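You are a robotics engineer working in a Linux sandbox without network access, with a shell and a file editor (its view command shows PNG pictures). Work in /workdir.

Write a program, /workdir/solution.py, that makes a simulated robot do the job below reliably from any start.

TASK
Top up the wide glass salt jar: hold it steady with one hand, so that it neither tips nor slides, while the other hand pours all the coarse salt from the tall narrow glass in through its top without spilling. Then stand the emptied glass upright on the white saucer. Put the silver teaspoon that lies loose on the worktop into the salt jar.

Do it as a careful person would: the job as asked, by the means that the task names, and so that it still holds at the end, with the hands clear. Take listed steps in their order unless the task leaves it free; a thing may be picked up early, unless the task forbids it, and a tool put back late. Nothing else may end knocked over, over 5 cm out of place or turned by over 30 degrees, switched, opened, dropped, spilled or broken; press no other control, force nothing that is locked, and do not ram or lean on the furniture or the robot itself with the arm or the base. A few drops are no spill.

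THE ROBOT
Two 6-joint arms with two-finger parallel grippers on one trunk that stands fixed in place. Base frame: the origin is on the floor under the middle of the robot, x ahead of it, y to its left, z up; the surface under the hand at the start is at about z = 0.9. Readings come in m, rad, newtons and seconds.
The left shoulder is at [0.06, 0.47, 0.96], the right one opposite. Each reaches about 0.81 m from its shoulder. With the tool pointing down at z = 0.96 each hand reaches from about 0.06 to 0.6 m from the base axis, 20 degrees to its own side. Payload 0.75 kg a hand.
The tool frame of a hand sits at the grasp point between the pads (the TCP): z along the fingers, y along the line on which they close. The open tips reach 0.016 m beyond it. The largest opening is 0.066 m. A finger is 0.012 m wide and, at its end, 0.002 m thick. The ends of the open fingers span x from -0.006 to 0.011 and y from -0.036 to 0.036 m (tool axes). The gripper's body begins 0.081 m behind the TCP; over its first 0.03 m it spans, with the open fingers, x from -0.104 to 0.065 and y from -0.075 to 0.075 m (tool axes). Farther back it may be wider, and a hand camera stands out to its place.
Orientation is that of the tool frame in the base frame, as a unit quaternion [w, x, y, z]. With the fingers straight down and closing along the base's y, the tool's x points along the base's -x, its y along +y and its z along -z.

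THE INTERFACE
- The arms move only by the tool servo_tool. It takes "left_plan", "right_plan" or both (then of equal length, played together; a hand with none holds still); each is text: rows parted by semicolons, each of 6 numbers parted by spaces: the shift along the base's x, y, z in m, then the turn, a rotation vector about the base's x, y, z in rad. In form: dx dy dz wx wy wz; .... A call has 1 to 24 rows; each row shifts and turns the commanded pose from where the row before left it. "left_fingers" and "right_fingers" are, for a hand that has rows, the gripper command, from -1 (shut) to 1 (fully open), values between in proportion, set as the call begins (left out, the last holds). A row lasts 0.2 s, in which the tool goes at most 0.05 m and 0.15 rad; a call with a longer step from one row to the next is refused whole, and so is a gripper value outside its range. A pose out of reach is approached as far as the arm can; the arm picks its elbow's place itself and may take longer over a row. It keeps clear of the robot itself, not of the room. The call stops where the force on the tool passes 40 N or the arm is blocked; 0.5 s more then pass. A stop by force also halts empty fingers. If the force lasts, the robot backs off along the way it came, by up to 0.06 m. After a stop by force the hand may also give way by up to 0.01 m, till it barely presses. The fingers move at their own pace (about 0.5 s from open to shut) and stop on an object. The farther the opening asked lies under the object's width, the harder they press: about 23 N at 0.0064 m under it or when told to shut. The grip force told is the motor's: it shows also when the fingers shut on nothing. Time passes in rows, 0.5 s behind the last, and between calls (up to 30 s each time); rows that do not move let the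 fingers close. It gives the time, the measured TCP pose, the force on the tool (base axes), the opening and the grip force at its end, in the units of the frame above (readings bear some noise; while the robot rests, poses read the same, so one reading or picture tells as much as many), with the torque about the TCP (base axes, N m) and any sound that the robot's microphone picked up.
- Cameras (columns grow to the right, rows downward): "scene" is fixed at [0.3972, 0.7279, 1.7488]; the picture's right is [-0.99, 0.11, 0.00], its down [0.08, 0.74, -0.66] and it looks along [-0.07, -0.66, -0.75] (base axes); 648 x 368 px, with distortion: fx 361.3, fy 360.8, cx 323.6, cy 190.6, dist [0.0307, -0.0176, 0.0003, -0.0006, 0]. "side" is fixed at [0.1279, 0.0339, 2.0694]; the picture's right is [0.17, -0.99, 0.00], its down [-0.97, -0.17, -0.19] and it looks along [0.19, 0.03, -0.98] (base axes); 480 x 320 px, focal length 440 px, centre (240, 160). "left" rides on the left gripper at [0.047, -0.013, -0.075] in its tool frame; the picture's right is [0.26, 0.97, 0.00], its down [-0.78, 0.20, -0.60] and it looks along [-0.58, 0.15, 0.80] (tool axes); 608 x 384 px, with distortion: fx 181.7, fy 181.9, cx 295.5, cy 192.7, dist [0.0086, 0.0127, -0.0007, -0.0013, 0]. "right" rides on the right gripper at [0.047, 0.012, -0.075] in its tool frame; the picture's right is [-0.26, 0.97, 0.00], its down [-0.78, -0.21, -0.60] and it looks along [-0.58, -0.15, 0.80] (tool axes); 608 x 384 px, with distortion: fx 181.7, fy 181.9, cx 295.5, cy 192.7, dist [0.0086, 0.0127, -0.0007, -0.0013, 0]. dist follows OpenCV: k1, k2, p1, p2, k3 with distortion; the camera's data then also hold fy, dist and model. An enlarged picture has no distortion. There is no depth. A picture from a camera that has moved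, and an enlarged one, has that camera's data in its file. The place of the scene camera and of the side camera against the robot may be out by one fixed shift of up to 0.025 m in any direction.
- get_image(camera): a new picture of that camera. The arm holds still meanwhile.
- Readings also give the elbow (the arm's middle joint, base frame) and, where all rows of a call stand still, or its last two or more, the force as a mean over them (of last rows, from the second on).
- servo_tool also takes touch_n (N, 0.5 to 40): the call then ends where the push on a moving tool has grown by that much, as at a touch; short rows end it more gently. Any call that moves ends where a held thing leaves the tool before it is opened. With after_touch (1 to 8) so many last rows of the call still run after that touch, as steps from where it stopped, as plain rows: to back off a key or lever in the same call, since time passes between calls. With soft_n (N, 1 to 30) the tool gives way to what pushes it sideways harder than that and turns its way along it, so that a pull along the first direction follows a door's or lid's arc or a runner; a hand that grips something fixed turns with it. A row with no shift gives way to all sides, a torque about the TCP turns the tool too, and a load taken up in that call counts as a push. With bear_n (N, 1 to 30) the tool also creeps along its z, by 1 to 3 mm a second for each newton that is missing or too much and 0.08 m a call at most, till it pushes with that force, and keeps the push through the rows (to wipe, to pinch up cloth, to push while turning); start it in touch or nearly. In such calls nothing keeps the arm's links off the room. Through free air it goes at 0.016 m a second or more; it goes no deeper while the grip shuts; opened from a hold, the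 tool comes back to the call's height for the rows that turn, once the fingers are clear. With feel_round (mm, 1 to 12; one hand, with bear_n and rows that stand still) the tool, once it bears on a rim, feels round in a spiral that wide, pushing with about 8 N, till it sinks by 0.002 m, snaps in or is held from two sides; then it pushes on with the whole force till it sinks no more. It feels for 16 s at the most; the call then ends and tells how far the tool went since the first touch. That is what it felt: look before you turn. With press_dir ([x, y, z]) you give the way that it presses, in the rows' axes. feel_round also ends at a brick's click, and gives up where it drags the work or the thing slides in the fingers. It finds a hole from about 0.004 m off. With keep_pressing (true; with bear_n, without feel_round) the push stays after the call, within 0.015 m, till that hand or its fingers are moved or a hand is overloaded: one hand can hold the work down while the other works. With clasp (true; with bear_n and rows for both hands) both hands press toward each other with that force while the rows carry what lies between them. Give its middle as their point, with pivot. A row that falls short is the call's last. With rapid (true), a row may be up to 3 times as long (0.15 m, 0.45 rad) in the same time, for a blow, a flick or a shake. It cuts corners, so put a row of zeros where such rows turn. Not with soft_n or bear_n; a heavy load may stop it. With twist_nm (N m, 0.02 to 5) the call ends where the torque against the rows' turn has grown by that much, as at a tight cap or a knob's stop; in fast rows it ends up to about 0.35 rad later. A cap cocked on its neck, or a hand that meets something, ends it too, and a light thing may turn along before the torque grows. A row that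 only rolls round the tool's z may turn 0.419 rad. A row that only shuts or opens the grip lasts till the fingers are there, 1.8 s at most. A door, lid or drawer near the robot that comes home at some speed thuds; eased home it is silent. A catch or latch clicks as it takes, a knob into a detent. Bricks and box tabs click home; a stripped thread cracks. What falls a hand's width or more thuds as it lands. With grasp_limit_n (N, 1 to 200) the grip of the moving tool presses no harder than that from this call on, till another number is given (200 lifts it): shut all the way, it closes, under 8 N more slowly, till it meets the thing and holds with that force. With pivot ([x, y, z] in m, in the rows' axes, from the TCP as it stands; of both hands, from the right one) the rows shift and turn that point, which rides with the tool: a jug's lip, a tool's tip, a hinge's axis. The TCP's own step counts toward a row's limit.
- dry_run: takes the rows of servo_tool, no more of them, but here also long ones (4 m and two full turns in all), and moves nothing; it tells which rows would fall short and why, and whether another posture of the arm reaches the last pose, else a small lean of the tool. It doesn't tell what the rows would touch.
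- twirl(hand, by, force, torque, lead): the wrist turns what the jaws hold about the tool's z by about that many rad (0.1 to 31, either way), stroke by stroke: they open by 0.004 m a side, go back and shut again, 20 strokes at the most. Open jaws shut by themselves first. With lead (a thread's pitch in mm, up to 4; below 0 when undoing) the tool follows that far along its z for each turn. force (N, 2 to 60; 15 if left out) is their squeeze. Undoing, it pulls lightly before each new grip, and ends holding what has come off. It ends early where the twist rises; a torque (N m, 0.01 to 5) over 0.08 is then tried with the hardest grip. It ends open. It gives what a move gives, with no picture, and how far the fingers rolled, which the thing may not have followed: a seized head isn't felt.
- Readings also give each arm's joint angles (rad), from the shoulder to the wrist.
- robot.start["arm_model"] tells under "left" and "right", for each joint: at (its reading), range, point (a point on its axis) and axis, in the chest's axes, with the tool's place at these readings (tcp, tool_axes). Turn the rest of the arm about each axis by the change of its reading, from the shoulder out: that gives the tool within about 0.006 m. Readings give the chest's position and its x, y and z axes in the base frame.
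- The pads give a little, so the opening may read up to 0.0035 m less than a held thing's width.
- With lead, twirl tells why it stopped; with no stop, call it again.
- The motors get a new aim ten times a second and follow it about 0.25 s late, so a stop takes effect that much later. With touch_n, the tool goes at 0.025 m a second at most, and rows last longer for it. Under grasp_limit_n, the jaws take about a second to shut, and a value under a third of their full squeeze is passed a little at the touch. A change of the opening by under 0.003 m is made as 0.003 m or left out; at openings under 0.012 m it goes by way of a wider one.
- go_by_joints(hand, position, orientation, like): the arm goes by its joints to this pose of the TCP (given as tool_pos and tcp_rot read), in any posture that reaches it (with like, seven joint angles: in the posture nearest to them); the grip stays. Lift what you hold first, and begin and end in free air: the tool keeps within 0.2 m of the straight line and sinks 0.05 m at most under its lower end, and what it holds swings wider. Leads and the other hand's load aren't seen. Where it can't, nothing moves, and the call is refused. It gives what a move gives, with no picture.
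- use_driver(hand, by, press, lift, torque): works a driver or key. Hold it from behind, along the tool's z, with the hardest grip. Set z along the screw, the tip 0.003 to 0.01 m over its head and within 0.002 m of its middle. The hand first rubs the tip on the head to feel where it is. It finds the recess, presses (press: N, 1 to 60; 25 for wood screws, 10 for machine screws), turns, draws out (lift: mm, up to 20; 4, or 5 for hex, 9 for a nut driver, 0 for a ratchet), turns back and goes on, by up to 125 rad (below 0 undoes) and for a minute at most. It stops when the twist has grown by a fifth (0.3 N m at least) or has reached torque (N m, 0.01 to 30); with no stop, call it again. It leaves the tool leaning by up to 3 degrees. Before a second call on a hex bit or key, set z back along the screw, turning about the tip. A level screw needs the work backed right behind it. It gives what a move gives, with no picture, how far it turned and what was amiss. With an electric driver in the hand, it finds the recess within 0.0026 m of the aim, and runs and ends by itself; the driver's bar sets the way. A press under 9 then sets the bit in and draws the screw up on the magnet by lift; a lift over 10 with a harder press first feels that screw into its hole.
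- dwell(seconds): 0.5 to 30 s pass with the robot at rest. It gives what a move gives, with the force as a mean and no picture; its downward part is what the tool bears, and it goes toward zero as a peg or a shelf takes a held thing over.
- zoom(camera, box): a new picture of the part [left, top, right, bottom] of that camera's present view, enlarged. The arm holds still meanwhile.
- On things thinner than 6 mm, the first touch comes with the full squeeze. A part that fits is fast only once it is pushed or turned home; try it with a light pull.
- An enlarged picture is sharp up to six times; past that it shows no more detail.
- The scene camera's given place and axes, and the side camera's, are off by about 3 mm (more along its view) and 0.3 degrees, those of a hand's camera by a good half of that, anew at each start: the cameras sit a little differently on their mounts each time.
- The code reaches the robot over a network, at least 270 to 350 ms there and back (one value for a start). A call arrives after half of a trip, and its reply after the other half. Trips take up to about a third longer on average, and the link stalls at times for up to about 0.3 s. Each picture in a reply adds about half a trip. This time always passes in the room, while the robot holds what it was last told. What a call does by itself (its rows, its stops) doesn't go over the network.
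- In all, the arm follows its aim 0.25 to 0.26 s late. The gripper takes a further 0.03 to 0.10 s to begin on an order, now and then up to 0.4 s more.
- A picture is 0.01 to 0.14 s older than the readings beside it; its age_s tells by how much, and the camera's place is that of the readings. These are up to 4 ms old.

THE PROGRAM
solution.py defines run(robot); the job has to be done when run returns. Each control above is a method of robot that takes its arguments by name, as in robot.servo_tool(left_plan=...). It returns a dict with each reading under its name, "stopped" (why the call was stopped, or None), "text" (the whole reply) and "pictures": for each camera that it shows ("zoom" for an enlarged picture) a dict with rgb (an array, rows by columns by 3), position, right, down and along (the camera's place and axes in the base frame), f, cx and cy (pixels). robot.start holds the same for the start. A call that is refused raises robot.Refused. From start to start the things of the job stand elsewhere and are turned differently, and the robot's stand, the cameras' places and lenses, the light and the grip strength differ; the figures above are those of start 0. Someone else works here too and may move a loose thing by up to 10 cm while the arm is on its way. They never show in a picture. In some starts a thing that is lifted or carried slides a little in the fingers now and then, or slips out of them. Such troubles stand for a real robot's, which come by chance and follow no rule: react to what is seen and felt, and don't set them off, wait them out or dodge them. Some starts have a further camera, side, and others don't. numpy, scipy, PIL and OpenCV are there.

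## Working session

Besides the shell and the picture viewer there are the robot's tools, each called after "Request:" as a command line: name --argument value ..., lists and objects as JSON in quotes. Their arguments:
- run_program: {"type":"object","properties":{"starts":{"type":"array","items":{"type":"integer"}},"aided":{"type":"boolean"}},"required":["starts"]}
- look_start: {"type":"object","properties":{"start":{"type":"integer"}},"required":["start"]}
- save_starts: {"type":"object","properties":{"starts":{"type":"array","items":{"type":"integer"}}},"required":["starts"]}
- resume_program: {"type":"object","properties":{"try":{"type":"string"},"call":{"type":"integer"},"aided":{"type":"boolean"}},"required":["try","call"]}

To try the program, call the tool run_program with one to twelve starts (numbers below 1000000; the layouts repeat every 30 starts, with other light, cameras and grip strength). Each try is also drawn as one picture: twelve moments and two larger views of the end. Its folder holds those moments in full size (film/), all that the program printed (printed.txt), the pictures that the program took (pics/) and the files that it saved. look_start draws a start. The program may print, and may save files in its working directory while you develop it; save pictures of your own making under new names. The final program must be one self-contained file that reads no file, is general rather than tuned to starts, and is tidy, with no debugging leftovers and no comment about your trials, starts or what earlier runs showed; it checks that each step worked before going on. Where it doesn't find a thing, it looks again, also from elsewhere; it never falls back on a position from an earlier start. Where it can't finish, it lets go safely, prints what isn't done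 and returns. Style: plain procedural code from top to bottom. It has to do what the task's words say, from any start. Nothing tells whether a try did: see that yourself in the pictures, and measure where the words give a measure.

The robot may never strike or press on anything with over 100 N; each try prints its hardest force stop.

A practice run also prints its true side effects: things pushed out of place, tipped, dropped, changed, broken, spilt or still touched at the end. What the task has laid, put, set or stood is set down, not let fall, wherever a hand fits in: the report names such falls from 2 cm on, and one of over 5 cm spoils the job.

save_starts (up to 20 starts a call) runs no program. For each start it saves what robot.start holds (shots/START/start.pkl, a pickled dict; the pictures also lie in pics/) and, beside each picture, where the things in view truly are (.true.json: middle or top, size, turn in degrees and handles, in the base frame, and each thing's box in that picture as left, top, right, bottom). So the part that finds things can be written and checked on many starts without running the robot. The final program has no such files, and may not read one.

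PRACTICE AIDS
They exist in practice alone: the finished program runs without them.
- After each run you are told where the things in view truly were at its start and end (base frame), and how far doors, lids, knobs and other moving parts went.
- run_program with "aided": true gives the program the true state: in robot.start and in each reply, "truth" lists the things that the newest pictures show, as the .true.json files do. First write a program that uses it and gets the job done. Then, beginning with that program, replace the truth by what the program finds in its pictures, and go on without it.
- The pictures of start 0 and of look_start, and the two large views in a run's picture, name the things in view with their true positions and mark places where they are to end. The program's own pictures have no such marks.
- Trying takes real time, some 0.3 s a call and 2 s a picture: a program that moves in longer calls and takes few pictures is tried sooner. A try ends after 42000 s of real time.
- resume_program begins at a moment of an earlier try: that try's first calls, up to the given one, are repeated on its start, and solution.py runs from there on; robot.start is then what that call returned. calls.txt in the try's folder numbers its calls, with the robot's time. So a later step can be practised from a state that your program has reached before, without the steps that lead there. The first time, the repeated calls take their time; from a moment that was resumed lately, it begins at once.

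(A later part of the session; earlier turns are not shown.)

```bash
cd /workdir; cat > dump.py <<'E'
import pickle, json, glob, numpy as np, os
for s in sorted(int(x) for x in os.listdir('shots')):
    d=pickle.load(open(f'shots/{s}/start.pkl','rb'))
    T={}
    for f in glob.glob(f'shots/{s}/pics/*.true.json'):
        for t in json.load(open(f))['things']: T[t['name']]=t
    print(s, list(d['pictures']), 'L',d['left_tool_pos'],'R',d['right_tool_pos'], 'chest', d['chest position'], 'scene', d['pictures']['scene']['position'], d['pictures'].get('side',{}).get('position'))
    for n,t in T.items():
        if 'moves' in t: continue
        print('     ',n,t['centre'],t.get('size'),t.get('yaw'),t.get('foot_top_z'))
E
python3 dump.py
```

```text
0 ['scene', 'right', 'left', 'side'] L [0.3005, 0.4703, 1.1584] R [0.3003, -0.4706, 1.1583] chest [0.0001, 0.0, 0.9601] scene [0.3972 0.7279 1.7488] [0.1279 0.0339 2.0694]
      salt jar [0.339, 0.022, 0.959] [0.126, 0.126, 0.119] -59.0 [0.9, 1.019]
      beer glass [0.536, -0.022, 0.963] [0.062, 0.062, 0.125] -98.0 [0.9, 1.025]
      saucer [0.522, -0.162, 0.907] [0.124, 0.124, 0.014] -23.0 [0.9, 0.914]
      long teaspoon [0.554, 0.359, 0.904] [0.135, 0.028, 0.009] -125.0 [0.9, 0.909]
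      saucepan [0.501, -0.752, 0.967] [0.332, 0.166, 0.124] 75.0 [0.905, 1.029]
1 ['scene', 'right', 'left', 'side'] L [0.3002, 0.4695, 1.158] R [0.3003, -0.4698, 1.1584] chest [-0.0002, -0.0001, 0.9599] scene [-0.2355  0.4858  1.7328] [0.3729 0.1574 2.0609]
      salt jar [0.335, 0.172, 0.959] [0.126, 0.126, 0.119] 21.0 [0.9, 1.019]
      beer glass [0.499, -0.251, 0.963] [0.062, 0.062, 0.125] 30.0 [0.9, 1.025]
      saucer [0.298, -0.284, 0.907] [0.124, 0.124, 0.014] 60.0 [0.9, 0.914]
      long teaspoon [0.385, 0.362, 0.904] [0.135, 0.028, 0.009] -63.0 [0.9, 0.909]
      slotted turner [0.635, -0.475, 0.951] [0.33, 0.076, 0.03] -49.0 [0.909, 0.994]
      saucepan [0.451, -0.802, 0.967] [0.332, 0.166, 0.124] 75.0 [0.905, 1.029]
2 ['scene', 'right', 'left', 'side'] L [0.3004, 0.4705, 1.1581] R [0.3003, -0.4702, 1.1584] chest [-0.0001, 0.0, 0.96] scene [-0.2405  0.6788  2.0032] [ 0.3928 -0.1608  2.0434]
      salt jar [0.517, 0.174, 0.959] [0.126, 0.126, 0.119] 51.0 [0.9, 1.019]
      beer glass [0.602, -0.208, 0.963] [0.062, 0.062, 0.125] -125.0 [0.9, 1.025]
      saucer [0.372, -0.179, 0.907] [0.124, 0.124, 0.014] 149.0 [0.9, 0.914]
      long teaspoon [0.373, 0.292, 0.904] [0.135, 0.028, 0.009] 113.0 [0.9, 0.909]
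3 ['scene', 'right', 'left', 'side'] L [0.3003, 0.4698, 1.1583] R [0.3005, -0.4702, 1.1584] chest [0.0, 0.0, 0.9598] scene [-0.1793  0.8923  1.9425] [ 0.3616 -0.2702  2.0321]
      salt jar [0.382, 0.118, 0.959] [0.126, 0.126, 0.119] -2.0 [0.9, 1.019]
      beer glass [0.381, -0.045, 0.963] [0.062, 0.062, 0.125] -117.0 [0.9, 1.025]
      saucer [0.347, -0.324, 0.907] [0.124, 0.124, 0.014] -19.0 [0.9, 0.914]
      long teaspoon [0.397, 0.32, 0.904] [0.135, 0.028, 0.009] 96.0 [0.9, 0.909]
      saucepan [0.451, -0.752, 0.967] [0.332, 0.166, 0.124] 75.0 [0.905, 1.029]
      slotted turner [0.635, -0.425, 0.951] [0.33, 0.076, 0.03] -49.0 [0.909, 0.994]
4 ['scene', 'right', 'left', 'side'] L [0.3004, 0.4704, 1.158] R [0.3004, -0.4704, 1.1583] chest [0.0001, 0.0001, 0.9601] scene [0.4317 0.7659 1.6044] [ 0.4177 -0.1107  2.0381]
      salt jar [0.502, 0.134, 0.959] [0.126, 0.126, 0.119] 162.0 [0.9, 1.019]
      beer glass [0.421, -0.073, 0.963] [0.062, 0.062, 0.125] 97.0 [0.9, 1.025]
      saucer [0.292, -0.313, 0.907] [0.124, 0.124, 0.014] -78.0 [0.9, 0.914]
      long teaspoon [0.325, 0.274, 0.904] [0.135, 0.028, 0.009] -136.0 [0.9, 0.909]
      slotted turner [0.635, -0.475, 0.951] [0.33, 0.076, 0.03] -49.0 [0.909, 0.994]
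      saucepan [0.451, -0.802, 0.967] [0.332, 0.166, 0.124] 75.0 [0.905, 1.029]
5 ['scene', 'right', 'left', 'side'] L [0.3001, 0.4698, 1.1583] R [0.3009, -0.4696, 1.1581] chest [-0.0002, 0.0, 0.9599] scene [-0.1272 -0.5074  1.749 ] [ 0.3183 -0.1972  2.0311]
      salt jar [0.297, -0.048, 0.959] [0.126, 0.126, 0.119] 171.0 [0.9, 1.019]
      beer glass [0.544, -0.068, 0.963] [0.062, 0.062, 0.125] -98.0 [0.9, 1.025]
      saucer [0.414, -0.292, 0.907] [0.124, 0.124, 0.014] 95.0 [0.9, 0.914]
      long teaspoon [0.508, 0.163, 0.904] [0.135, 0.028, 0.009] -20.0 [0.9, 0.909]
      slotted turner [0.635, -0.475, 0.951] [0.33, 0.076, 0.03] -49.0 [0.909, 0.994]
      saucepan [0.451, -0.802, 0.967] [0.332, 0.166, 0.124] 75.0 [0.905, 1.029]
6 ['scene', 'right', 'left', 'side'] L [0.3006, 0.4705, 1.1583] R [0.3006, -0.4702, 1.1581] chest [-0.0001, 0.0001, 0.9601] scene [0.2838 0.6378 1.7839] [ 0.1006 -0.0791  2.0196]
      salt jar [0.507, -0.005, 0.959] [0.126, 0.126, 0.119] 42.0 [0.9, 1.019]
      beer glass [0.462, -0.197, 0.963] [0.062, 0.062, 0.125] 94.0 [0.9, 1.025]
      saucer [0.304, -0.178, 0.907] [0.124, 0.124, 0.014] -142.0 [0.9, 0.914]
      long teaspoon [0.293, 0.157, 0.904] [0.135, 0.028, 0.009] -17.0 [0.9, 0.909]
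      slotted turner [0.635, -0.475, 0.951] [0.33, 0.076, 0.03] -49.0 [0.909, 0.994]
      saucepan [0.451, -0.802, 0.967] [0.332, 0.166, 0.124] 75.0 [0.905, 1.029]
7 ['scene', 'right', 'left', 'side'] L [0.3006, 0.4707, 1.1577] R [0.3006, -0.4699, 1.1584] chest [-0.0001, -0.0001, 0.96] scene [ 0.404  -0.8341  1.6822] [0.4526 0.0621 2.1275]
      salt jar [0.448, 0.017, 0.959] [0.126, 0.126, 0.119] -178.0 [0.9, 1.019]
      beer glass [0.635, -0.185, 0.963] [0.062, 0.062, 0.125] 15.0 [0.9, 1.025]
      saucer [0.436, -0.414, 0.907] [0.124, 0.124, 0.014] -151.0 [0.9, 0.914]
      long teaspoon [0.435, 0.293, 0.904] [0.135, 0.028, 0.009] 84.0 [0.9, 0.909]
8 ['scene', 'right', 'left', 'side'] L [0.3005, 0.4706, 1.1578] R [0.3007, -0.4694, 1.1585] chest [0.0, -0.0001, 0.9598] scene [-0.0823  0.5445  1.7624] [ 0.1234 -0.0029  2.0448]
      salt jar [0.29, -0.038, 0.959] [0.126, 0.126, 0.119] 62.0 [0.9, 1.019]
      beer glass [0.571, -0.082, 0.963] [0.062, 0.062, 0.125] -111.0 [0.9, 1.025]
      saucer [0.403, -0.299, 0.907] [0.124, 0.124, 0.014] 117.0 [0.9, 0.914]
      long teaspoon [0.424, 0.35, 0.904] [0.135, 0.028, 0.009] -122.0 [0.9, 0.909]
      slotted turner [0.635, -0.475, 0.951] [0.33, 0.076, 0.03] -49.0 [0.909, 0.994]
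      saucepan [0.451, -0.802, 0.967] [0.332, 0.166, 0.124] 75.0 [0.905, 1.029]
9 ['scene', 'right', 'left', 'side'] L [0.3001, 0.47, 1.1577] R [0.3006, -0.4698, 1.1586] chest [-0.0001, 0.0001, 0.9599] scene [ 0.2878 -0.5739  1.8449] [0.1394 0.1708 2.0161]
      salt jar [0.344, 0.096, 0.959] [0.126, 0.126, 0.119] 112.0 [0.9, 1.019]
      beer glass [0.521, -0.083, 0.963] [0.062, 0.062, 0.125] 149.0 [0.9, 1.025]
      saucer [0.345, -0.104, 0.907] [0.124, 0.124, 0.014] -116.0 [0.9, 0.914]
      long teaspoon [0.481, 0.252, 0.904] [0.135, 0.028, 0.009] -40.0 [0.9, 0.909]
      slotted turner [0.635, -0.475, 0.951] [0.33, 0.076, 0.03] -49.0 [0.909, 0.994]
      saucepan [0.451, -0.802, 0.967] [0.332, 0.166, 0.124] 75.0 [0.905, 1.029]
10 ['scene', 'right', 'left', 'side'] L [0.3004, 0.4698, 1.1581] R [0.3004, -0.4704, 1.158] chest [0.0001, -0.0002, 0.9598] scene [ 0.11   -0.7422  2.1295] [0.4862 0.1986 2.0232]
      salt jar [0.399, 0.035, 0.959] [0.126, 0.126, 0.119] 154.0 [0.9, 1.019]
      beer glass [0.566, -0.137, 0.963] [0.062, 0.062, 0.125] 65.0 [0.9, 1.025]
      saucer [0.353, -0.211, 0.907] [0.124, 0.124, 0.014] 32.0 [0.9, 0.914]
      long teaspoon [0.395, 0.203, 0.904] [0.135, 0.028, 0.009] -93.0 [0.9, 0.909]
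11 ['scene', 'right', 'left', 'side'] L [0.3005, 0.4705, 1.1582] R [0.3004, -0.4702, 1.1582] chest [0.0001, -0.0002, 0.96] scene [ 0.0661 -0.6107  1.8414] [0.1407 0.0388 2.0916]
      salt jar [0.376, 0.145, 0.959] [0.126, 0.126, 0.119] -36.0 [0.9, 1.019]
      beer glass [0.535, -0.156, 0.963] [0.062, 0.062, 0.125] -61.0 [0.9, 1.025]
      saucer [0.296, -0.073, 0.907] [0.124, 0.124, 0.014] 118.0 [0.9, 0.914]
      long teaspoon [0.423, 0.389, 0.904] [0.135, 0.028, 0.009] -91.0 [0.9, 0.909]
      saucepan [0.451, -0.752, 0.967] [0.332, 0.166, 0.124] 75.0 [0.905, 1.029]
      slotted turner [0.635, -0.425, 0.951] [0.33, 0.076, 0.03] -49.0 [0.909, 0.994]
12 ['scene', 'right', 'left', 'side'] L [0.3002, 0.4697, 1.1582] R [0.3004, -0.47, 1.1585] chest [0.0001, 0.0002, 0.9599] scene [0.3491 0.7135 1.8139] [ 0.1199 -0.1518  2.0916]
      salt jar [0.34, 0.073, 0.959] [0.126, 0.126, 0.119] -158.0 [0.9, 1.019]
      beer glass [0.481, -0.187, 0.963] [0.062, 0.062, 0.125] -97.0 [0.9, 1.025]
      saucer [0.344, -0.179, 0.907] [0.124, 0.124, 0.014] -167.0 [0.9, 0.914]
      long teaspoon [0.393, 0.422, 0.904] [0.135, 0.028, 0.009] -56.0 [0.9, 0.909]
      saucepan [0.451, -0.752, 0.967] [0.332, 0.166, 0.124] 75.0 [0.905, 1.029]
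      slotted turner [0.635, -0.425, 0.951] [0.33, 0.076, 0.03] -49.0 [0.909, 0.994]
13 ['scene', 'right', 'left', 'side'] L [0.3007, 0.4703, 1.1584] R [0.3002, -0.4697, 1.1586] chest [0.0001, 0.0001, 0.9599] scene [0.1057 0.5335 1.8783] [ 0.2672 -0.1327  2.0795]
      salt jar [0.393, 0.009, 0.959] [0.126, 0.126, 0.119] -170.0 [0.9, 1.019]
      beer glass [0.588, -0.254, 0.963] [0.062, 0.062, 0.125] 84.0 [0.9, 1.025]
      saucer [0.388, -0.363, 0.907] [0.124, 0.124, 0.014] 114.0 [0.9, 0.914]
      long teaspoon [0.495, 0.273, 0.904] [0.135, 0.028, 0.009] -164.0 [0.9, 0.909]
14 ['scene', 'right', 'left', 'side'] L [0.3004, 0.4706, 1.1579] R [0.3004, -0.4696, 1.1587] chest [0.0001, 0.0, 0.9601] scene [ 0.4838 -0.5216  1.8905] [0.4082 0.1073 2.0549]
      salt jar [0.517, -0.008, 0.959] [0.126, 0.126, 0.119] 179.0 [0.9, 1.019]
      beer glass [0.563, -0.164, 0.963] [0.062, 0.062, 0.125] 40.0 [0.9, 1.025]
      saucer [0.389, -0.205, 0.907] [0.124, 0.124, 0.014] 139.0 [0.9, 0.914]
      long teaspoon [0.581, 0.244, 0.904] [0.135, 0.028, 0.009] -14.0 [0.9, 0.909]
      saucepan [0.501, -0.752, 0.967] [0.332, 0.166, 0.124] 75.0 [0.905, 1.029]
15 ['scene', 'right', 'left', 'side'] L [0.3001, 0.4698, 1.1585] R [0.3005, -0.4697, 1.1586] chest [-0.0, 0.0, 0.96] scene [-0.074   0.8369  1.9864] [0.204  0.0256 2.0476]
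      salt jar [0.487, 0.003, 0.959] [0.126, 0.126, 0.119] 95.0 [0.9, 1.019]
      beer glass [0.462, -0.193, 0.963] [0.062, 0.062, 0.125] 106.0 [0.9, 1.025]
      saucer [0.392, -0.311, 0.907] [0.124, 0.124, 0.014] -179.0 [0.9, 0.914]
      long teaspoon [0.307, 0.337, 0.904] [0.135, 0.028, 0.009] -46.0 [0.9, 0.909]
      slotted turner [0.635, -0.475, 0.951] [0.33, 0.076, 0.03] -49.0 [0.909, 0.994]
      saucepan [0.451, -0.802, 0.967] [0.332, 0.166, 0.124] 75.0 [0.905, 1.029]
16 ['scene', 'right', 'left', 'side'] L [0.3005, 0.4702, 1.1583] R [0.3003, -0.4706, 1.1584] chest [-0.0, -0.0001, 0.96] scene [0.0767 0.5051 1.8326] [ 0.1811 -0.114   2.0264]
      salt jar [0.433, 0.051, 0.959] [0.126, 0.126, 0.119] -80.0 [0.9, 1.019]
      beer glass [0.582, -0.211, 0.963] [0.062, 0.062, 0.125] 89.0 [0.9, 1.025]
      saucer [0.45, -0.208, 0.907] [0.124, 0.124, 0.014] -8.0 [0.9, 0.914]
      long teaspoon [0.366, 0.196, 0.904] [0.135, 0.028, 0.009] -32.0 [0.9, 0.909]
      slotted turner [0.635, -0.475, 0.951] [0.33, 0.076, 0.03] -49.0 [0.909, 0.994]
      saucepan [0.451, -0.802, 0.967] [0.332, 0.166, 0.124] 75.0 [0.905, 1.029]
17 ['scene', 'right', 'left', 'side'] L [0.3007, 0.4708, 1.1578] R [0.3, -0.4695, 1.1579] chest [0.0001, -0.0, 0.96] scene [0.4347 0.6013 1.9038] [ 0.3281 -0.0342  2.1127]
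      salt jar [0.39, 0.001, 0.959] [0.126, 0.126, 0.119] 25.0 [0.9, 1.019]
      beer glass [0.656, -0.241, 0.963] [0.062, 0.062, 0.125] 132.0 [0.9, 1.025]
      saucer [0.457, -0.388, 0.907] [0.124, 0.124, 0.014] 71.0 [0.9, 0.914]
      long teaspoon [0.371, 0.208, 0.904] [0.135, 0.028, 0.009] 54.0 [0.9, 0.909]
18 ['scene', 'right', 'left', 'side'] L [0.3002, 0.4705, 1.1579] R [0.3006, -0.4695, 1.1582] chest [-0.0001, 0.0001, 0.9603] scene [-0.1001 -0.3779  1.8465] [0.3472 0.1891 2.0295]
      salt jar [0.481, -0.024, 0.959] [0.126, 0.126, 0.119] 30.0 [0.9, 1.019]
      beer glass [0.488, -0.211, 0.963] [0.062, 0.062, 0.125] 52.0 [0.9, 1.025]
      saucer [0.335, -0.305, 0.907] [0.124, 0.124, 0.014] 89.0 [0.9, 0.914]
      long teaspoon [0.462, 0.225, 0.904] [0.135, 0.028, 0.009] 73.0 [0.9, 0.909]
      slotted turner [0.635, -0.475, 0.951] [0.33, 0.076, 0.03] -49.0 [0.909, 0.994]
      saucepan [0.451, -0.802, 0.967] [0.332, 0.166, 0.124] 75.0 [0.905, 1.029]
19 ['scene', 'right', 'left', 'side'] L [0.3006, 0.4704, 1.1578] R [0.3004, -0.4699, 1.1583] chest [-0.0, 0.0001, 0.96] scene [ 0.0755 -0.572   1.7903] [0.202  0.0362 2.0399]
      salt jar [0.534, -0.089, 0.959] [0.126, 0.126, 0.119] 86.0 [0.9, 1.019]
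      beer glass [0.547, -0.208, 0.963] [0.062, 0.062, 0.125] 1.0 [0.9, 1.025]
      saucer [0.355, -0.179, 0.907] [0.124, 0.124, 0.014] -2.0 [0.9, 0.914]
      long teaspoon [0.323, 0.219, 0.904] [0.135, 0.028, 0.009] 106.0 [0.9, 0.909]
20 ['scene', 'right', 'left', 'side'] L [0.3005, 0.47, 1.158] R [0.3007, -0.4702, 1.1584] chest [-0.0, -0.0, 0.9599] scene [0.3044 0.7316 1.6894] [ 0.0827 -0.1633  2.0153]
      salt jar [0.389, 0.175, 0.959] [0.126, 0.126, 0.119] -33.0 [0.9, 1.019]
      beer glass [0.472, -0.084, 0.963] [0.062, 0.062, 0.125] -27.0 [0.9, 1.025]
      saucer [0.317, -0.139, 0.907] [0.124, 0.124, 0.014] -158.0 [0.9, 0.914]
      long teaspoon [0.532, 0.287, 0.904] [0.135, 0.028, 0.009] -92.0 [0.9, 0.909]
      saucepan [0.451, -0.752, 0.967] [0.332, 0.166, 0.124] 75.0 [0.905, 1.029]
      slotted turner [0.635, -0.425, 0.951] [0.33, 0.076, 0.03] -49.0 [0.909, 0.994]
21 ['scene', 'right', 'left', 'side'] L [0.3001, 0.4697, 1.158] R [0.3006, -0.4696, 1.1583] chest [0.0, -0.0, 0.96] scene [-0.0491  0.6251  1.7962] [0.0445 0.0274 2.0828]
      salt jar [0.415, 0.022, 0.959] [0.126, 0.126, 0.119] -88.0 [0.9, 1.019]
      beer glass [0.382, -0.097, 0.963] [0.062, 0.062, 0.125] -106.0 [0.9, 1.025]
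      saucer [0.41, -0.374, 0.907] [0.124, 0.124, 0.014] -13.0 [0.9, 0.914]
      long teaspoon [0.418, 0.179, 0.904] [0.135, 0.028, 0.009] 154.0 [0.9, 0.909]
      slotted turner [0.635, -0.475, 0.951] [0.33, 0.076, 0.03] -49.0 [0.909, 0.994]
      saucepan [0.451, -0.802, 0.967] [0.332, 0.166, 0.124] 75.0 [0.905, 1.029]
22 ['scene', 'right', 'left', 'side'] L [0.3006, 0.4696, 1.1578] R [0.3007, -0.4702, 1.158] chest [0.0001, -0.0001, 0.9601] scene [ 0.3877 -0.6106  1.8127] [0.2889 0.0271 2.0526]
      salt jar [0.496, 0.042, 0.959] [0.126, 0.126, 0.119] 94.0 [0.9, 1.019]
      beer glass [0.536, -0.183, 0.963] [0.062, 0.062, 0.125] -58.0 [0.9, 1.025]
      saucer [0.37, -0.267, 0.907] [0.124, 0.124, 0.014] -90.0 [0.9, 0.914]
      long teaspoon [0.462, 0.244, 0.904] [0.135, 0.028, 0.009] 56.0 [0.9, 0.909]
23 ['scene', 'right', 'left', 'side'] L [0.3001, 0.4703, 1.158] R [0.3005, -0.4696, 1.1582] chest [0.0, -0.0001, 0.96] scene [0.2045 0.6068 1.8001] [ 0.2845 -0.1974  2.0315]
      salt jar [0.42, -0.076, 0.959] [0.126, 0.126, 0.119] 104.0 [0.9, 1.019]
      beer glass [0.578, -0.144, 0.963] [0.062, 0.062, 0.125] 134.0 [0.9, 1.025]
      saucer [0.361, -0.272, 0.907] [0.124, 0.124, 0.014] -19.0 [0.9, 0.914]
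      long teaspoon [0.462, 0.237, 0.904] [0.135, 0.028, 0.009] 9.0 [0.9, 0.909]
      slotted turner [0.635, -0.475, 0.951] [0.33, 0.076, 0.03] -49.0 [0.909, 0.994]
      saucepan [0.451, -0.802, 0.967] [0.332, 0.166, 0.124] 75.0 [0.905, 1.029]
24 ['scene', 'right', 'left', 'side'] L [0.3006, 0.4703, 1.1577] R [0.3006, -0.4701, 1.1582] chest [0.0001, -0.0001, 0.9601] scene [0.3715 0.6352 1.8109] [ 0.2442 -0.1095  2.0543]
      salt jar [0.494, 0.055, 0.959] [0.126, 0.126, 0.119] -59.0 [0.9, 1.019]
      beer glass [0.596, -0.246, 0.963] [0.062, 0.062, 0.125] -131.0 [0.9, 1.025]
      saucer [0.339, -0.338, 0.907] [0.124, 0.124, 0.014] 113.0 [0.9, 0.914]
      long teaspoon [0.387, 0.262, 0.904] [0.135, 0.028, 0.009] 52.0 [0.9, 0.909]
25 ['scene', 'right', 'left', 'side'] L [0.3002, 0.4702, 1.1584] R [0.3006, -0.47, 1.1582] chest [0.0001, 0.0002, 0.9598] scene [-0.1109  0.5747  1.6983] [ 0.0872 -0.1633  2.0095]
      salt jar [0.388, 0.067, 0.959] [0.126, 0.126, 0.119] -142.0 [0.9, 1.019]
      beer glass [0.514, -0.168, 0.963] [0.062, 0.062, 0.125] 5.0 [0.9, 1.025]
      saucer [0.315, -0.156, 0.907] [0.124, 0.124, 0.014] -169.0 [0.9, 0.914]
      long teaspoon [0.465, 0.267, 0.904] [0.135, 0.028, 0.009] 67.0 [0.9, 0.909]
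      slotted turner [0.635, -0.475, 0.951] [0.33, 0.076, 0.03] -49.0 [0.909, 0.994]
      saucepan [0.451, -0.802, 0.967] [0.332, 0.166, 0.124] 75.0 [0.905, 1.029]
26 ['scene', 'right', 'left', 'side'] L [0.3002, 0.47, 1.1579] R [0.3007, -0.47, 1.1583] chest [-0.0001, 0.0001, 0.9599] scene [0.2305 0.7511 1.7011] [ 0.3638 -0.1524  2.0728]
      salt jar [0.303, 0.055, 0.959] [0.126, 0.126, 0.119] -164.0 [0.9, 1.019]
      beer glass [0.52, -0.081, 0.963] [0.062, 0.062, 0.125] 44.0 [0.9, 1.025]
      saucer [0.321, -0.35, 0.907] [0.124, 0.124, 0.014] 65.0 [0.9, 0.914]
      long teaspoon [0.446, 0.305, 0.904] [0.135, 0.028, 0.009] 134.0 [0.9, 0.909]
      slotted turner [0.635, -0.475, 0.951] [0.33, 0.076, 0.03] -49.0 [0.909, 0.994]
      saucepan [0.451, -0.802, 0.967] [0.332, 0.166, 0.124] 75.0 [0.905, 1.029]
27 ['scene', 'right', 'left', 'side'] L [0.3007, 0.4695, 1.158] R [0.3006, -0.4702, 1.1589] chest [-0.0, 0.0001, 0.9599] scene [ 0.2961 -0.5289  1.8796] [0.0847 0.1501 2.0085]
      salt jar [0.435, 0.216, 0.959] [0.126, 0.126, 0.119] 43.0 [0.9, 1.019]
      beer glass [0.392, -0.072, 0.963] [0.062, 0.062, 0.125] 20.0 [0.9, 1.025]
      saucer [0.355, -0.276, 0.907] [0.124, 0.124, 0.014] 33.0 [0.9, 0.914]
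      long teaspoon [0.325, 0.363, 0.904] [0.135, 0.028, 0.009] 164.0 [0.9, 0.909]
      saucepan [0.451, -0.752, 0.967] [0.332, 0.166, 0.124] 75.0 [0.905, 1.029]
      slotted turner [0.635, -0.425, 0.951] [0.33, 0.076, 0.03] -49.0 [0.909, 0.994]
28 ['scene', 'right', 'left', 'side'] L [0.3001, 0.4702, 1.158] R [0.3003, -0.4704, 1.1583] chest [-0.0001, 0.0, 0.96] scene [0.3784 0.8063 2.1078] [ 0.1465 -0.1206  2.0211]
      salt jar [0.48, -0.012, 0.959] [0.126, 0.126, 0.119] -62.0 [0.9, 1.019]
      beer glass [0.592, -0.146, 0.963] [0.062, 0.062, 0.125] 169.0 [0.9, 1.025]
      saucer [0.32, -0.316, 0.907] [0.124, 0.124, 0.014] -23.0 [0.9, 0.914]
      long teaspoon [0.33, 0.255, 0.904] [0.135, 0.028, 0.009] 128.0 [0.9, 0.909]
      saucepan [0.451, -0.752, 0.967] [0.332, 0.166, 0.124] 75.0 [0.905, 1.029]
      slotted turner [0.635, -0.425, 0.951] [0.33, 0.076, 0.03] -49.0 [0.909, 0.994]
29 ['scene', 'right', 'left', 'side'] L [0.3006, 0.4701, 1.1579] R [0.3003, -0.47, 1.1587] chest [0.0, -0.0001, 0.9599] scene [ 0.0822 -0.5322  1.831 ] [ 0.5311 -0.3819  2.3212]
      salt jar [0.518, 0.081, 0.959] [0.126, 0.126, 0.119] 162.0 [0.9, 1.019]
      beer glass [0.483, -0.235, 0.963] [0.062, 0.062, 0.125] -44.0 [0.9, 1.025]
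      saucer [0.295, -0.22, 0.907] [0.124, 0.124, 0.014] -160.0 [0.9, 0.914]
      long teaspoon [0.536, 0.244, 0.904] [0.135, 0.028, 0.009] 8.0 [0.9, 0.909]
      slotted turner [0.635, -0.475, 0.951] [0.33, 0.076, 0.03] -49.0 [0.909, 0.994]
      saucepan [0.451, -0.802, 0.967] [0.332, 0.166, 0.124] 75.0 [0.905, 1.029]
30 ['scene', 'right', 'left', 'side'] L [0.3003, 0.4702, 1.158] R [0.3002, -0.4705, 1.1583] chest [0.0, -0.0001, 0.9599] scene [0.4524 0.7321 1.7363] [0.3364 0.0834 2.0922]
      salt jar [0.339, 0.022, 0.959] [0.126, 0.126, 0.119] -59.0 [0.9, 1.019]
      beer glass [0.536, -0.022, 0.963] [0.062, 0.062, 0.125] -98.0 [0.9, 1.025]
      saucer [0.522, -0.162, 0.907] [0.124, 0.124, 0.014] -23.0 [0.9, 0.914]
      long teaspoon [0.554, 0.359, 0.904] [0.135, 0.028, 0.009] -125.0 [0.9, 0.909]
      saucepan [0.501, -0.752, 0.967] [0.332, 0.166, 0.124] 75.0 [0.905, 1.029]
31 ['scene', 'right', 'left', 'side'] L [0.2999, 0.4695, 1.1581] R [0.3006, -0.4698, 1.1584] chest [-0.0001, -0.0001, 0.9599] scene [ 0.527  -0.7777  2.1336] [ 0.1927 -0.0245  2.0716]
      salt jar [0.335, 0.172, 0.959] [0.126, 0.126, 0.119] 21.0 [0.9, 1.019]
      beer glass [0.499, -0.251, 0.963] [0.062, 0.062, 0.125] 30.0 [0.9, 1.025]
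      saucer [0.298, -0.284, 0.907] [0.124, 0.124, 0.014] 60.0 [0.9, 0.914]
      long teaspoon [0.385, 0.362, 0.904] [0.135, 0.028, 0.009] -63.0 [0.9, 0.909]
      slotted turner [0.635, -0.475, 0.951] [0.33, 0.076, 0.03] -49.0 [0.909, 0.994]
      saucepan [0.451, -0.802, 0.967] [0.332, 0.166, 0.124] 75.0 [0.905, 1.029]
32 ['scene', 'right', 'left', 'side'] L [0.3005, 0.4706, 1.1581] R [0.3003, -0.4703, 1.1582] chest [-0.0, 0.0001, 0.96] scene [0.0136 0.4635 1.8361] [ 0.4083 -0.2633  2.018 ]
      salt jar [0.517, 0.174, 0.959] [0.126, 0.126, 0.119] 51.0 [0.9, 1.019]
      beer glass [0.602, -0.208, 0.963] [0.062, 0.062, 0.125] -125.0 [0.9, 1.025]
      saucer [0.372, -0.179, 0.907] [0.124, 0.124, 0.014] 149.0 [0.9, 0.914]
      long teaspoon [0.373, 0.292, 0.904] [0.135, 0.028, 0.009] 113.0 [0.9, 0.909]
33 ['scene', 'right', 'left', 'side'] L [0.3004, 0.4697, 1.1582] R [0.3005, -0.4704, 1.1583] chest [0.0001, -0.0, 0.9599] scene [-0.2174  0.5128  1.7452] [-0.01   -0.1888  2.012 ]
      salt jar [0.382, 0.118, 0.959] [0.126, 0.126, 0.119] -2.0 [0.9, 1.019]
      beer glass [0.381, -0.045, 0.963] [0.062, 0.062, 0.125] -117.0 [0.9, 1.025]
      saucer [0.347, -0.324, 0.907] [0.124, 0.124, 0.014] -19.0 [0.9, 0.914]
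      long teaspoon [0.397, 0.32, 0.904] [0.135, 0.028, 0.009] 96.0 [0.9, 0.909]
      saucepan [0.451, -0.752, 0.967] [0.332, 0.166, 0.124] 75.0 [0.905, 1.029]
      slotted turner [0.635, -0.425, 0.951] [0.33, 0.076, 0.03] -49.0 [0.909, 0.994]
34 ['scene', 'right', 'left', 'side'] L [0.3001, 0.4706, 1.1579] R [0.3003, -0.4706, 1.1583] chest [0.0, 0.0001, 0.96] scene [-0.084   0.5761  1.7152] [ 0.0217 -0.1632  1.9871]
      salt jar [0.502, 0.134, 0.959] [0.126, 0.126, 0.119] 162.0 [0.9, 1.019]
      beer glass [0.421, -0.073, 0.963] [0.062, 0.062, 0.125] 97.0 [0.9, 1.025]
      saucer [0.292, -0.313, 0.907] [0.124, 0.124, 0.014] -78.0 [0.9, 0.914]
      long teaspoon [0.325, 0.274, 0.904] [0.135, 0.028, 0.009] -136.0 [0.9, 0.909]
      slotted turner [0.635, -0.475, 0.951] [0.33, 0.076, 0.03] -49.0 [0.909, 0.994]
      saucepan [0.451, -0.802, 0.967] [0.332, 0.166, 0.124] 75.0 [0.905, 1.029]
35 ['scene', 'right', 'left', 'side'] L [0.3, 0.4699, 1.1582] R [0.3008, -0.4694, 1.158] chest [0.0001, 0.0002, 0.96] scene [-0.0299 -0.4359  1.8601] [ 0.3921 -0.0213  2.0492]
      salt jar [0.297, -0.048, 0.959] [0.126, 0.126, 0.119] 171.0 [0.9, 1.019]
      beer glass [0.544, -0.068, 0.963] [0.062, 0.062, 0.125] -98.0 [0.9, 1.025]
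      saucer [0.414, -0.292, 0.907] [0.124, 0.124, 0.014] 95.0 [0.9, 0.914]
      long teaspoon [0.508, 0.163, 0.904] [0.135, 0.028, 0.009] -20.0 [0.9, 0.909]
      slotted turner [0.635, -0.475, 0.951] [0.33, 0.076, 0.03] -49.0 [0.909, 0.994]
      saucepan [0.451, -0.802, 0.967] [0.332, 0.166, 0.124] 75.0 [0.905, 1.029]
36 ['scene', 'right', 'left', 'side'] L [0.3003, 0.4702, 1.1582] R [0.3006, -0.4701, 1.1581] chest [-0.0003, 0.0, 0.9599] scene [ 0.5035 -0.7155  2.1601] [ 0.1717 -0.245   2.0038]
      salt jar [0.507, -0.005, 0.959] [0.126, 0.126, 0.119] 42.0 [0.9, 1.019]
      beer glass [0.462, -0.197, 0.963] [0.062, 0.062, 0.125] 94.0 [0.9, 1.025]
      saucer [0.304, -0.178, 0.907] [0.124, 0.124, 0.014] -142.0 [0.9, 0.914]
      long teaspoon [0.293, 0.157, 0.904] [0.135, 0.028, 0.009] -17.0 [0.9, 0.909]
      slotted turner [0.635, -0.475, 0.951] [0.33, 0.076, 0.03] -49.0 [0.909, 0.994]
      saucepan [0.451, -0.802, 0.967] [0.332, 0.166, 0.124] 75.0 [0.905, 1.029]
37 ['scene', 'right', 'left', 'side'] L [0.3003, 0.4704, 1.1577] R [0.3, -0.4699, 1.1582] chest [-0.0, -0.0001, 0.9599] scene [0.2798 0.7507 1.7413] [0.2781 0.1433 2.1059]
      salt jar [0.448, 0.017, 0.959] [0.126, 0.126, 0.119] -178.0 [0.9, 1.019]
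      beer glass [0.635, -0.185, 0.963] [0.062, 0.062, 0.125] 15.0 [0.9, 1.025]
      saucer [0.436, -0.414, 0.907] [0.124, 0.124, 0.014] -151.0 [0.9, 0.914]
      long teaspoon [0.435, 0.293, 0.904] [0.135, 0.028, 0.009] 84.0 [0.9, 0.909]
38 ['scene', 'right', 'left', 'side'] L [0.3005, 0.4705, 1.1577] R [0.3009, -0.4695, 1.1584] chest [0.0001, -0.0, 0.9599] scene [-0.0842 -0.4371  1.8429] [0.3035 0.2136 2.0419]
      salt jar [0.29, -0.038, 0.959] [0.126, 0.126, 0.119] 62.0 [0.9, 1.019]
      beer glass [0.571, -0.082, 0.963] [0.062, 0.062, 0.125] -111.0 [0.9, 1.025]
      saucer [0.403, -0.299, 0.907] [0.124, 0.124, 0.014] 117.0 [0.9, 0.914]
      long teaspoon [0.424, 0.35, 0.904] [0.135, 0.028, 0.009] -122.0 [0.9, 0.909]
      slotted turner [0.635, -0.475, 0.951] [0.33, 0.076, 0.03] -49.0 [0.909, 0.994]
      saucepan [0.451, -0.802, 0.967] [0.332, 0.166, 0.124] 75.0 [0.905, 1.029]
39 ['scene', 'right', 'left', 'side'] L [0.3003, 0.4702, 1.1578] R [0.3006, -0.4697, 1.1585] chest [-0.0003, -0.0, 0.9602] scene [-0.0844  0.5958  1.6834] [0.1068 0.0705 2.0225]
      salt jar [0.344, 0.096, 0.959] [0.126, 0.126, 0.119] 112.0 [0.9, 1.019]
      beer glass [0.521, -0.083, 0.963] [0.062, 0.062, 0.125] 149.0 [0.9, 1.025]
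      saucer [0.345, -0.104, 0.907] [0.124, 0.124, 0.014] -116.0 [0.9, 0.914]
      long teaspoon [0.481, 0.252, 0.904] [0.135, 0.028, 0.009] -40.0 [0.9, 0.909]
      slotted turner [0.635, -0.475, 0.951] [0.33, 0.076, 0.03] -49.0 [0.909, 0.994]
      saucepan [0.451, -0.802, 0.967] [0.332, 0.166, 0.124] 75.0 [0.905, 1.029]
```

```bash
cd /workdir; mkdir -p v; cat > montage.py <<'E'
import sys, cv2, numpy as np
def montage(files, cols, out, scale=1.0, labels=None):
    ims=[cv2.imread(f) if isinstance(f,str) else f for f in files]
    h=max(i.shape[0] for i in ims); w=max(i.shape[1] for i in ims)
    rows=(len(ims)+cols-1)//cols
    M=np.zeros((rows*h,cols*w,3),np.uint8)
    for k,i in enumerate(ims):
        r,c=divmod(k,cols); M[r*h:r*h+i.shape[0],c*w:c*w+i.shape[1]]=i
        if labels: cv2.putText(M,str(labels[k]),(c*w+4,r*h+16),0,0.55,(0,255,255),2)
    if scale!=1: M=cv2.resize(M,None,fx=scale,fy=scale,interpolation=cv2.INTER_AREA if scale<1 else cv2.INTER_CUBIC)
    cv2.imwrite(out,M)
if __name__=='__main__':
    out=sys.argv[1]; cols=int(sys.argv[2]); sc=float(sys.argv[3]); fs=sys.argv[4:]
    montage(fs,cols,out,sc,[f[-28:] for f in fs])
E
python3 montage.py v/m1.png 3 1 $(for s in 1 2 5 7 10 14 19 28 31; do echo shots/$s/pics/000_scene.png; done)
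python3 montage.py v/m2.png 3 1 $(for s in 1 2 5 7 10 14 19 29 33; do echo shots/$s/pics/000_side.png; done)
```

```text
(no output)
```

View /workdir/v/m1.png

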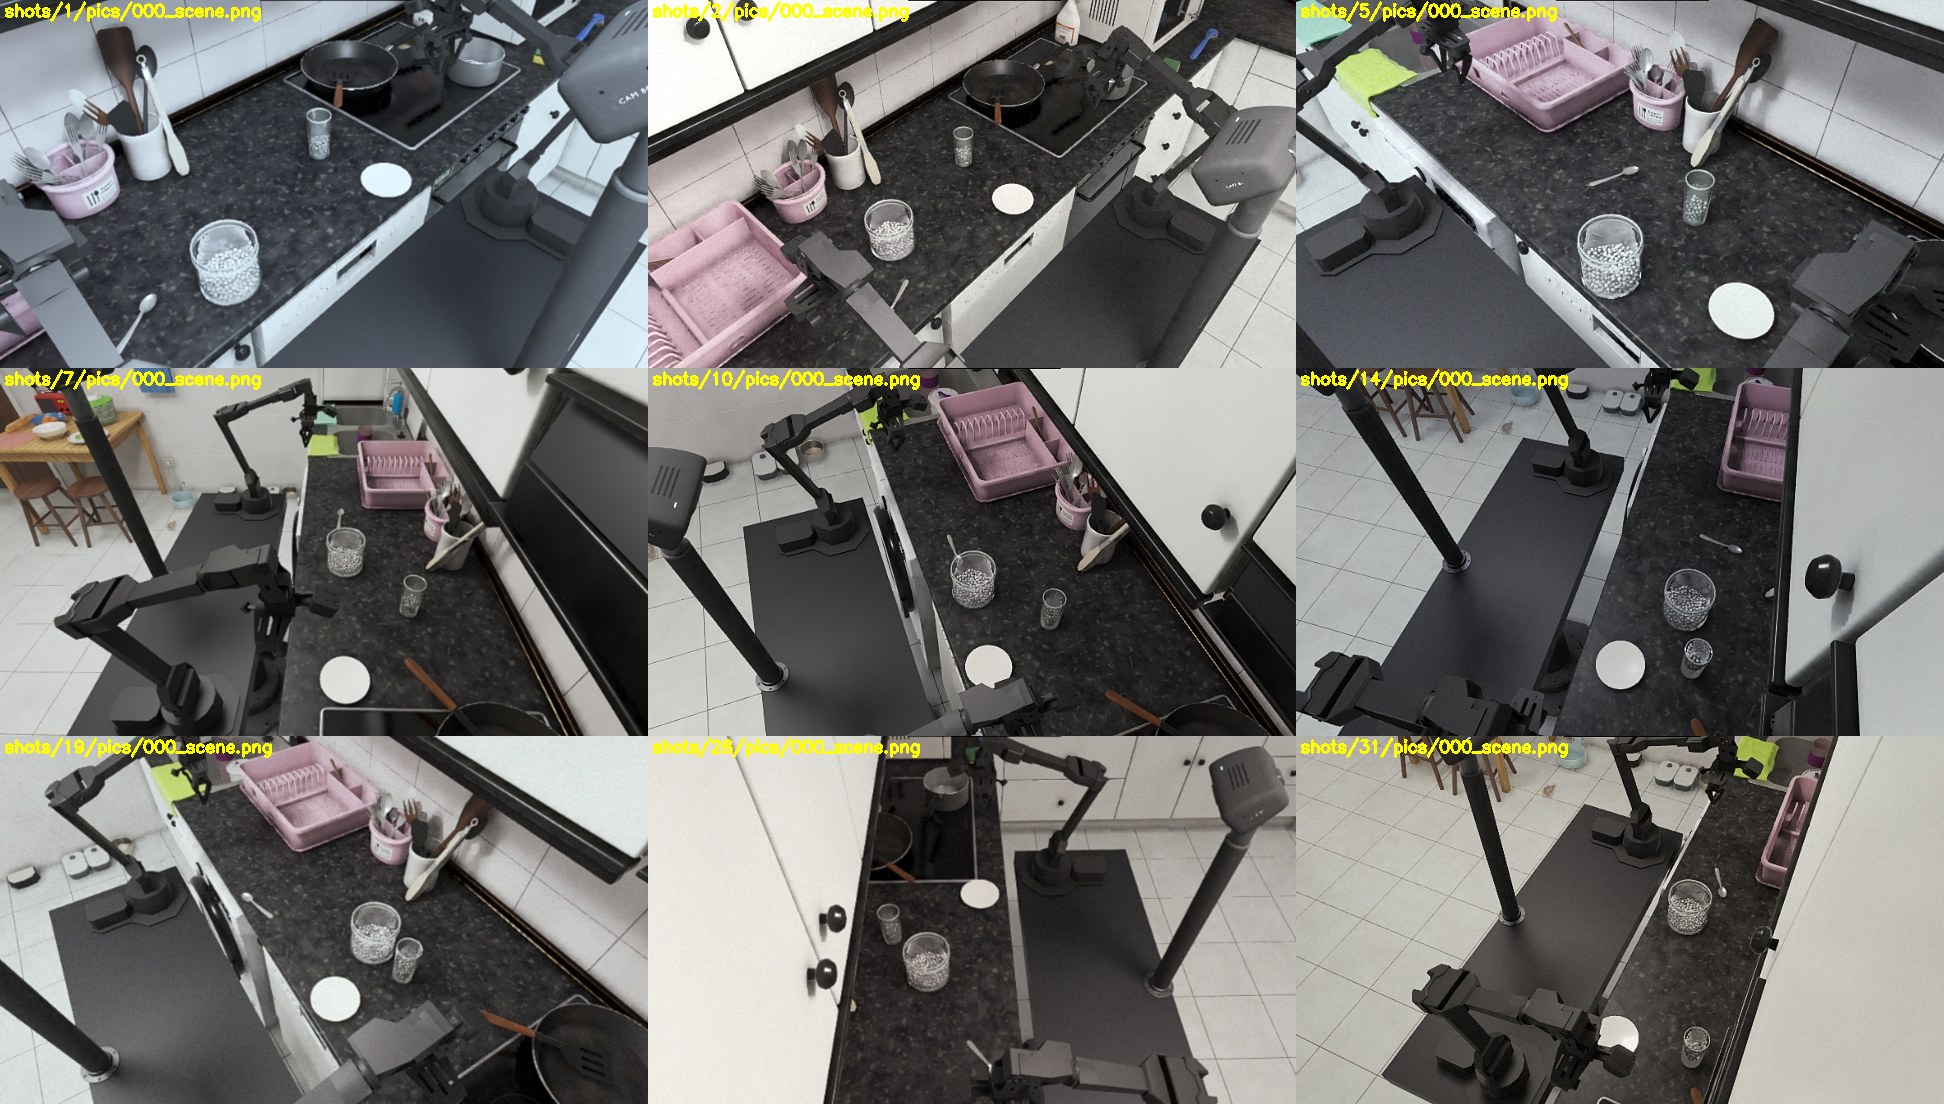

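View /workdir/v/m2.png

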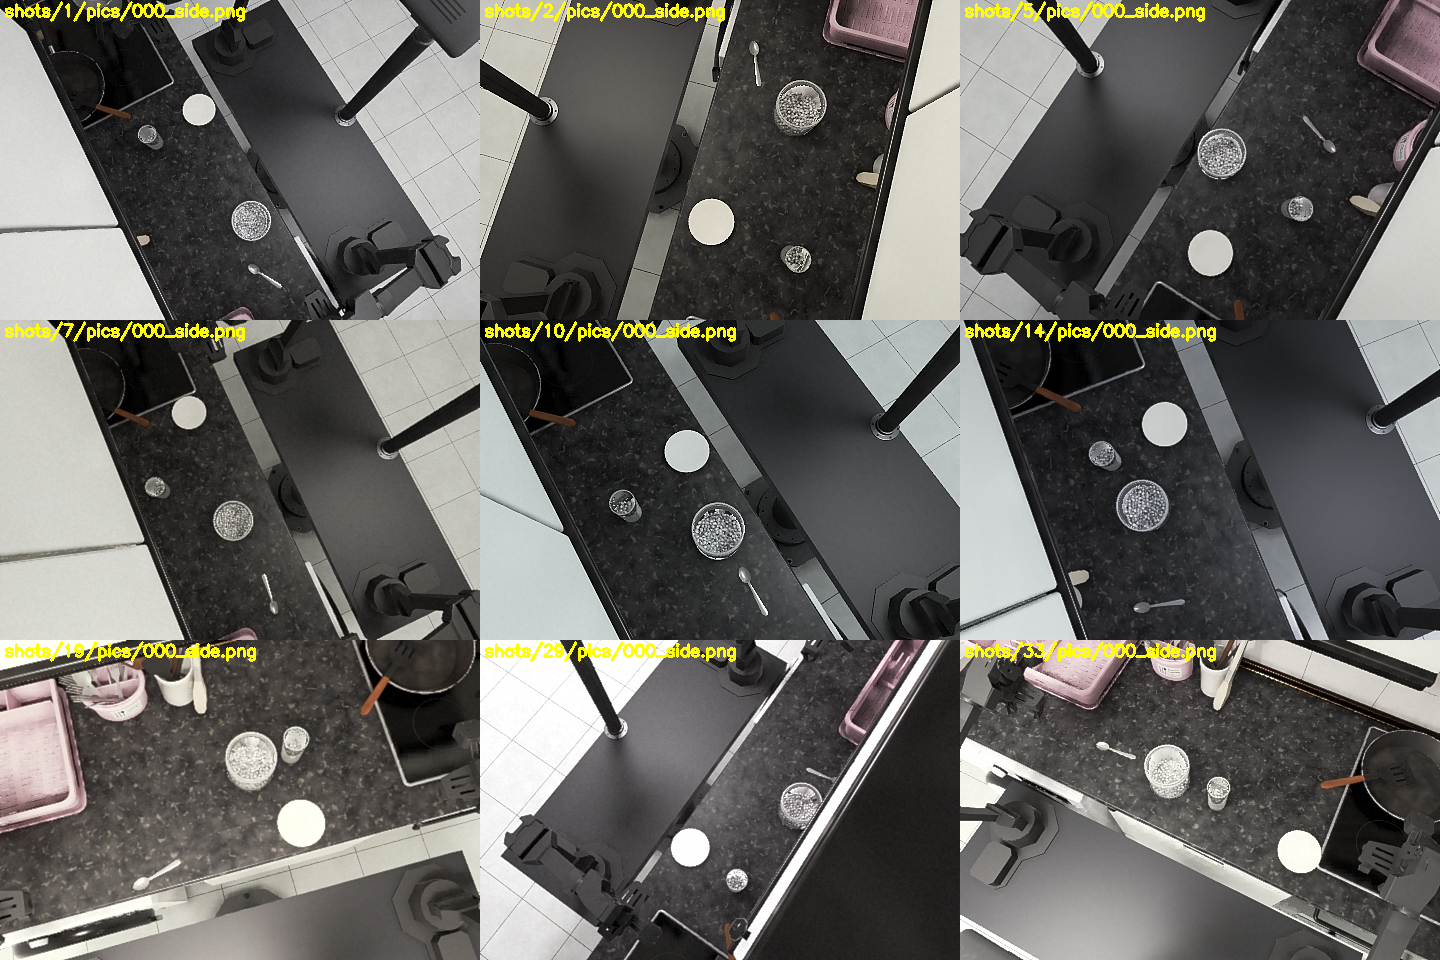

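```bash
cd /workdir; cat > solution.py <<'E'
import numpy as np, time, pickle
from scipy.spatial.transform import Rotation as Rot
def run(robot):
    print([a for a in dir(robot) if not a.startswith('_')])
    s=robot.start
    print(s.keys())
    print(s.get('truth'))
    for cam,boxes in dict(scene=[[280,160,350,220],[215,150,285,210],[205,285,285,350]],side=[[228,130,300,195],[262,68,322,118],[305,88,370,142],[130,52,190,100]]).items():
        for b in boxes:
            t=time.time()
            r=robot.zoom(camera=cam,box=b)
            p=r['pictures']['zoom']
            print(cam,b,time.time()-t,{k:(v if k!='rgb' else v.shape) for k,v in p.items()}, r.get('time'))
    print(r['text'])
    t=time.time()
    r=robot.servo_tool(right_plan=';'.join(['0 0.02 0 0 -0.1 0']*8))
    print(time.time()-t, r.keys(), r['text'], list(r['pictures']))
    r=robot.get_image(camera='right')
    print(r.keys(), r['text'])
    r=robot.dry_run(right_plan='0.1 0 0 0 0 0; 0.6 0 0 0 0 0')
    print(r)
    r=robot.zoom(camera='right',box=[200,100,400,250])
    p=r['pictures']['zoom']
    print({k:(v if k!='rgb' else v.shape) for k,v in p.items()})
    r=robot.zoom(camera='side',box=[0,0,480,320])
    p=r['pictures']['zoom']
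    print({k:(v if k!='rgb' else v.shape) for k,v in p.items()})
    r=robot.zoom(camera='scene',box=[0,0,648,368])
    p=r['pictures']['zoom']
    print({k:(v if k!='rgb' else v.shape) for k,v in p.items()})
    r=robot.zoom(camera='scene',box=[200,0,568,368])
    p=r['pictures']['zoom']
    print({k:(v if k!='rgb' else v.shape) for k,v in p.items()})
E
```

```text
(no output)
```

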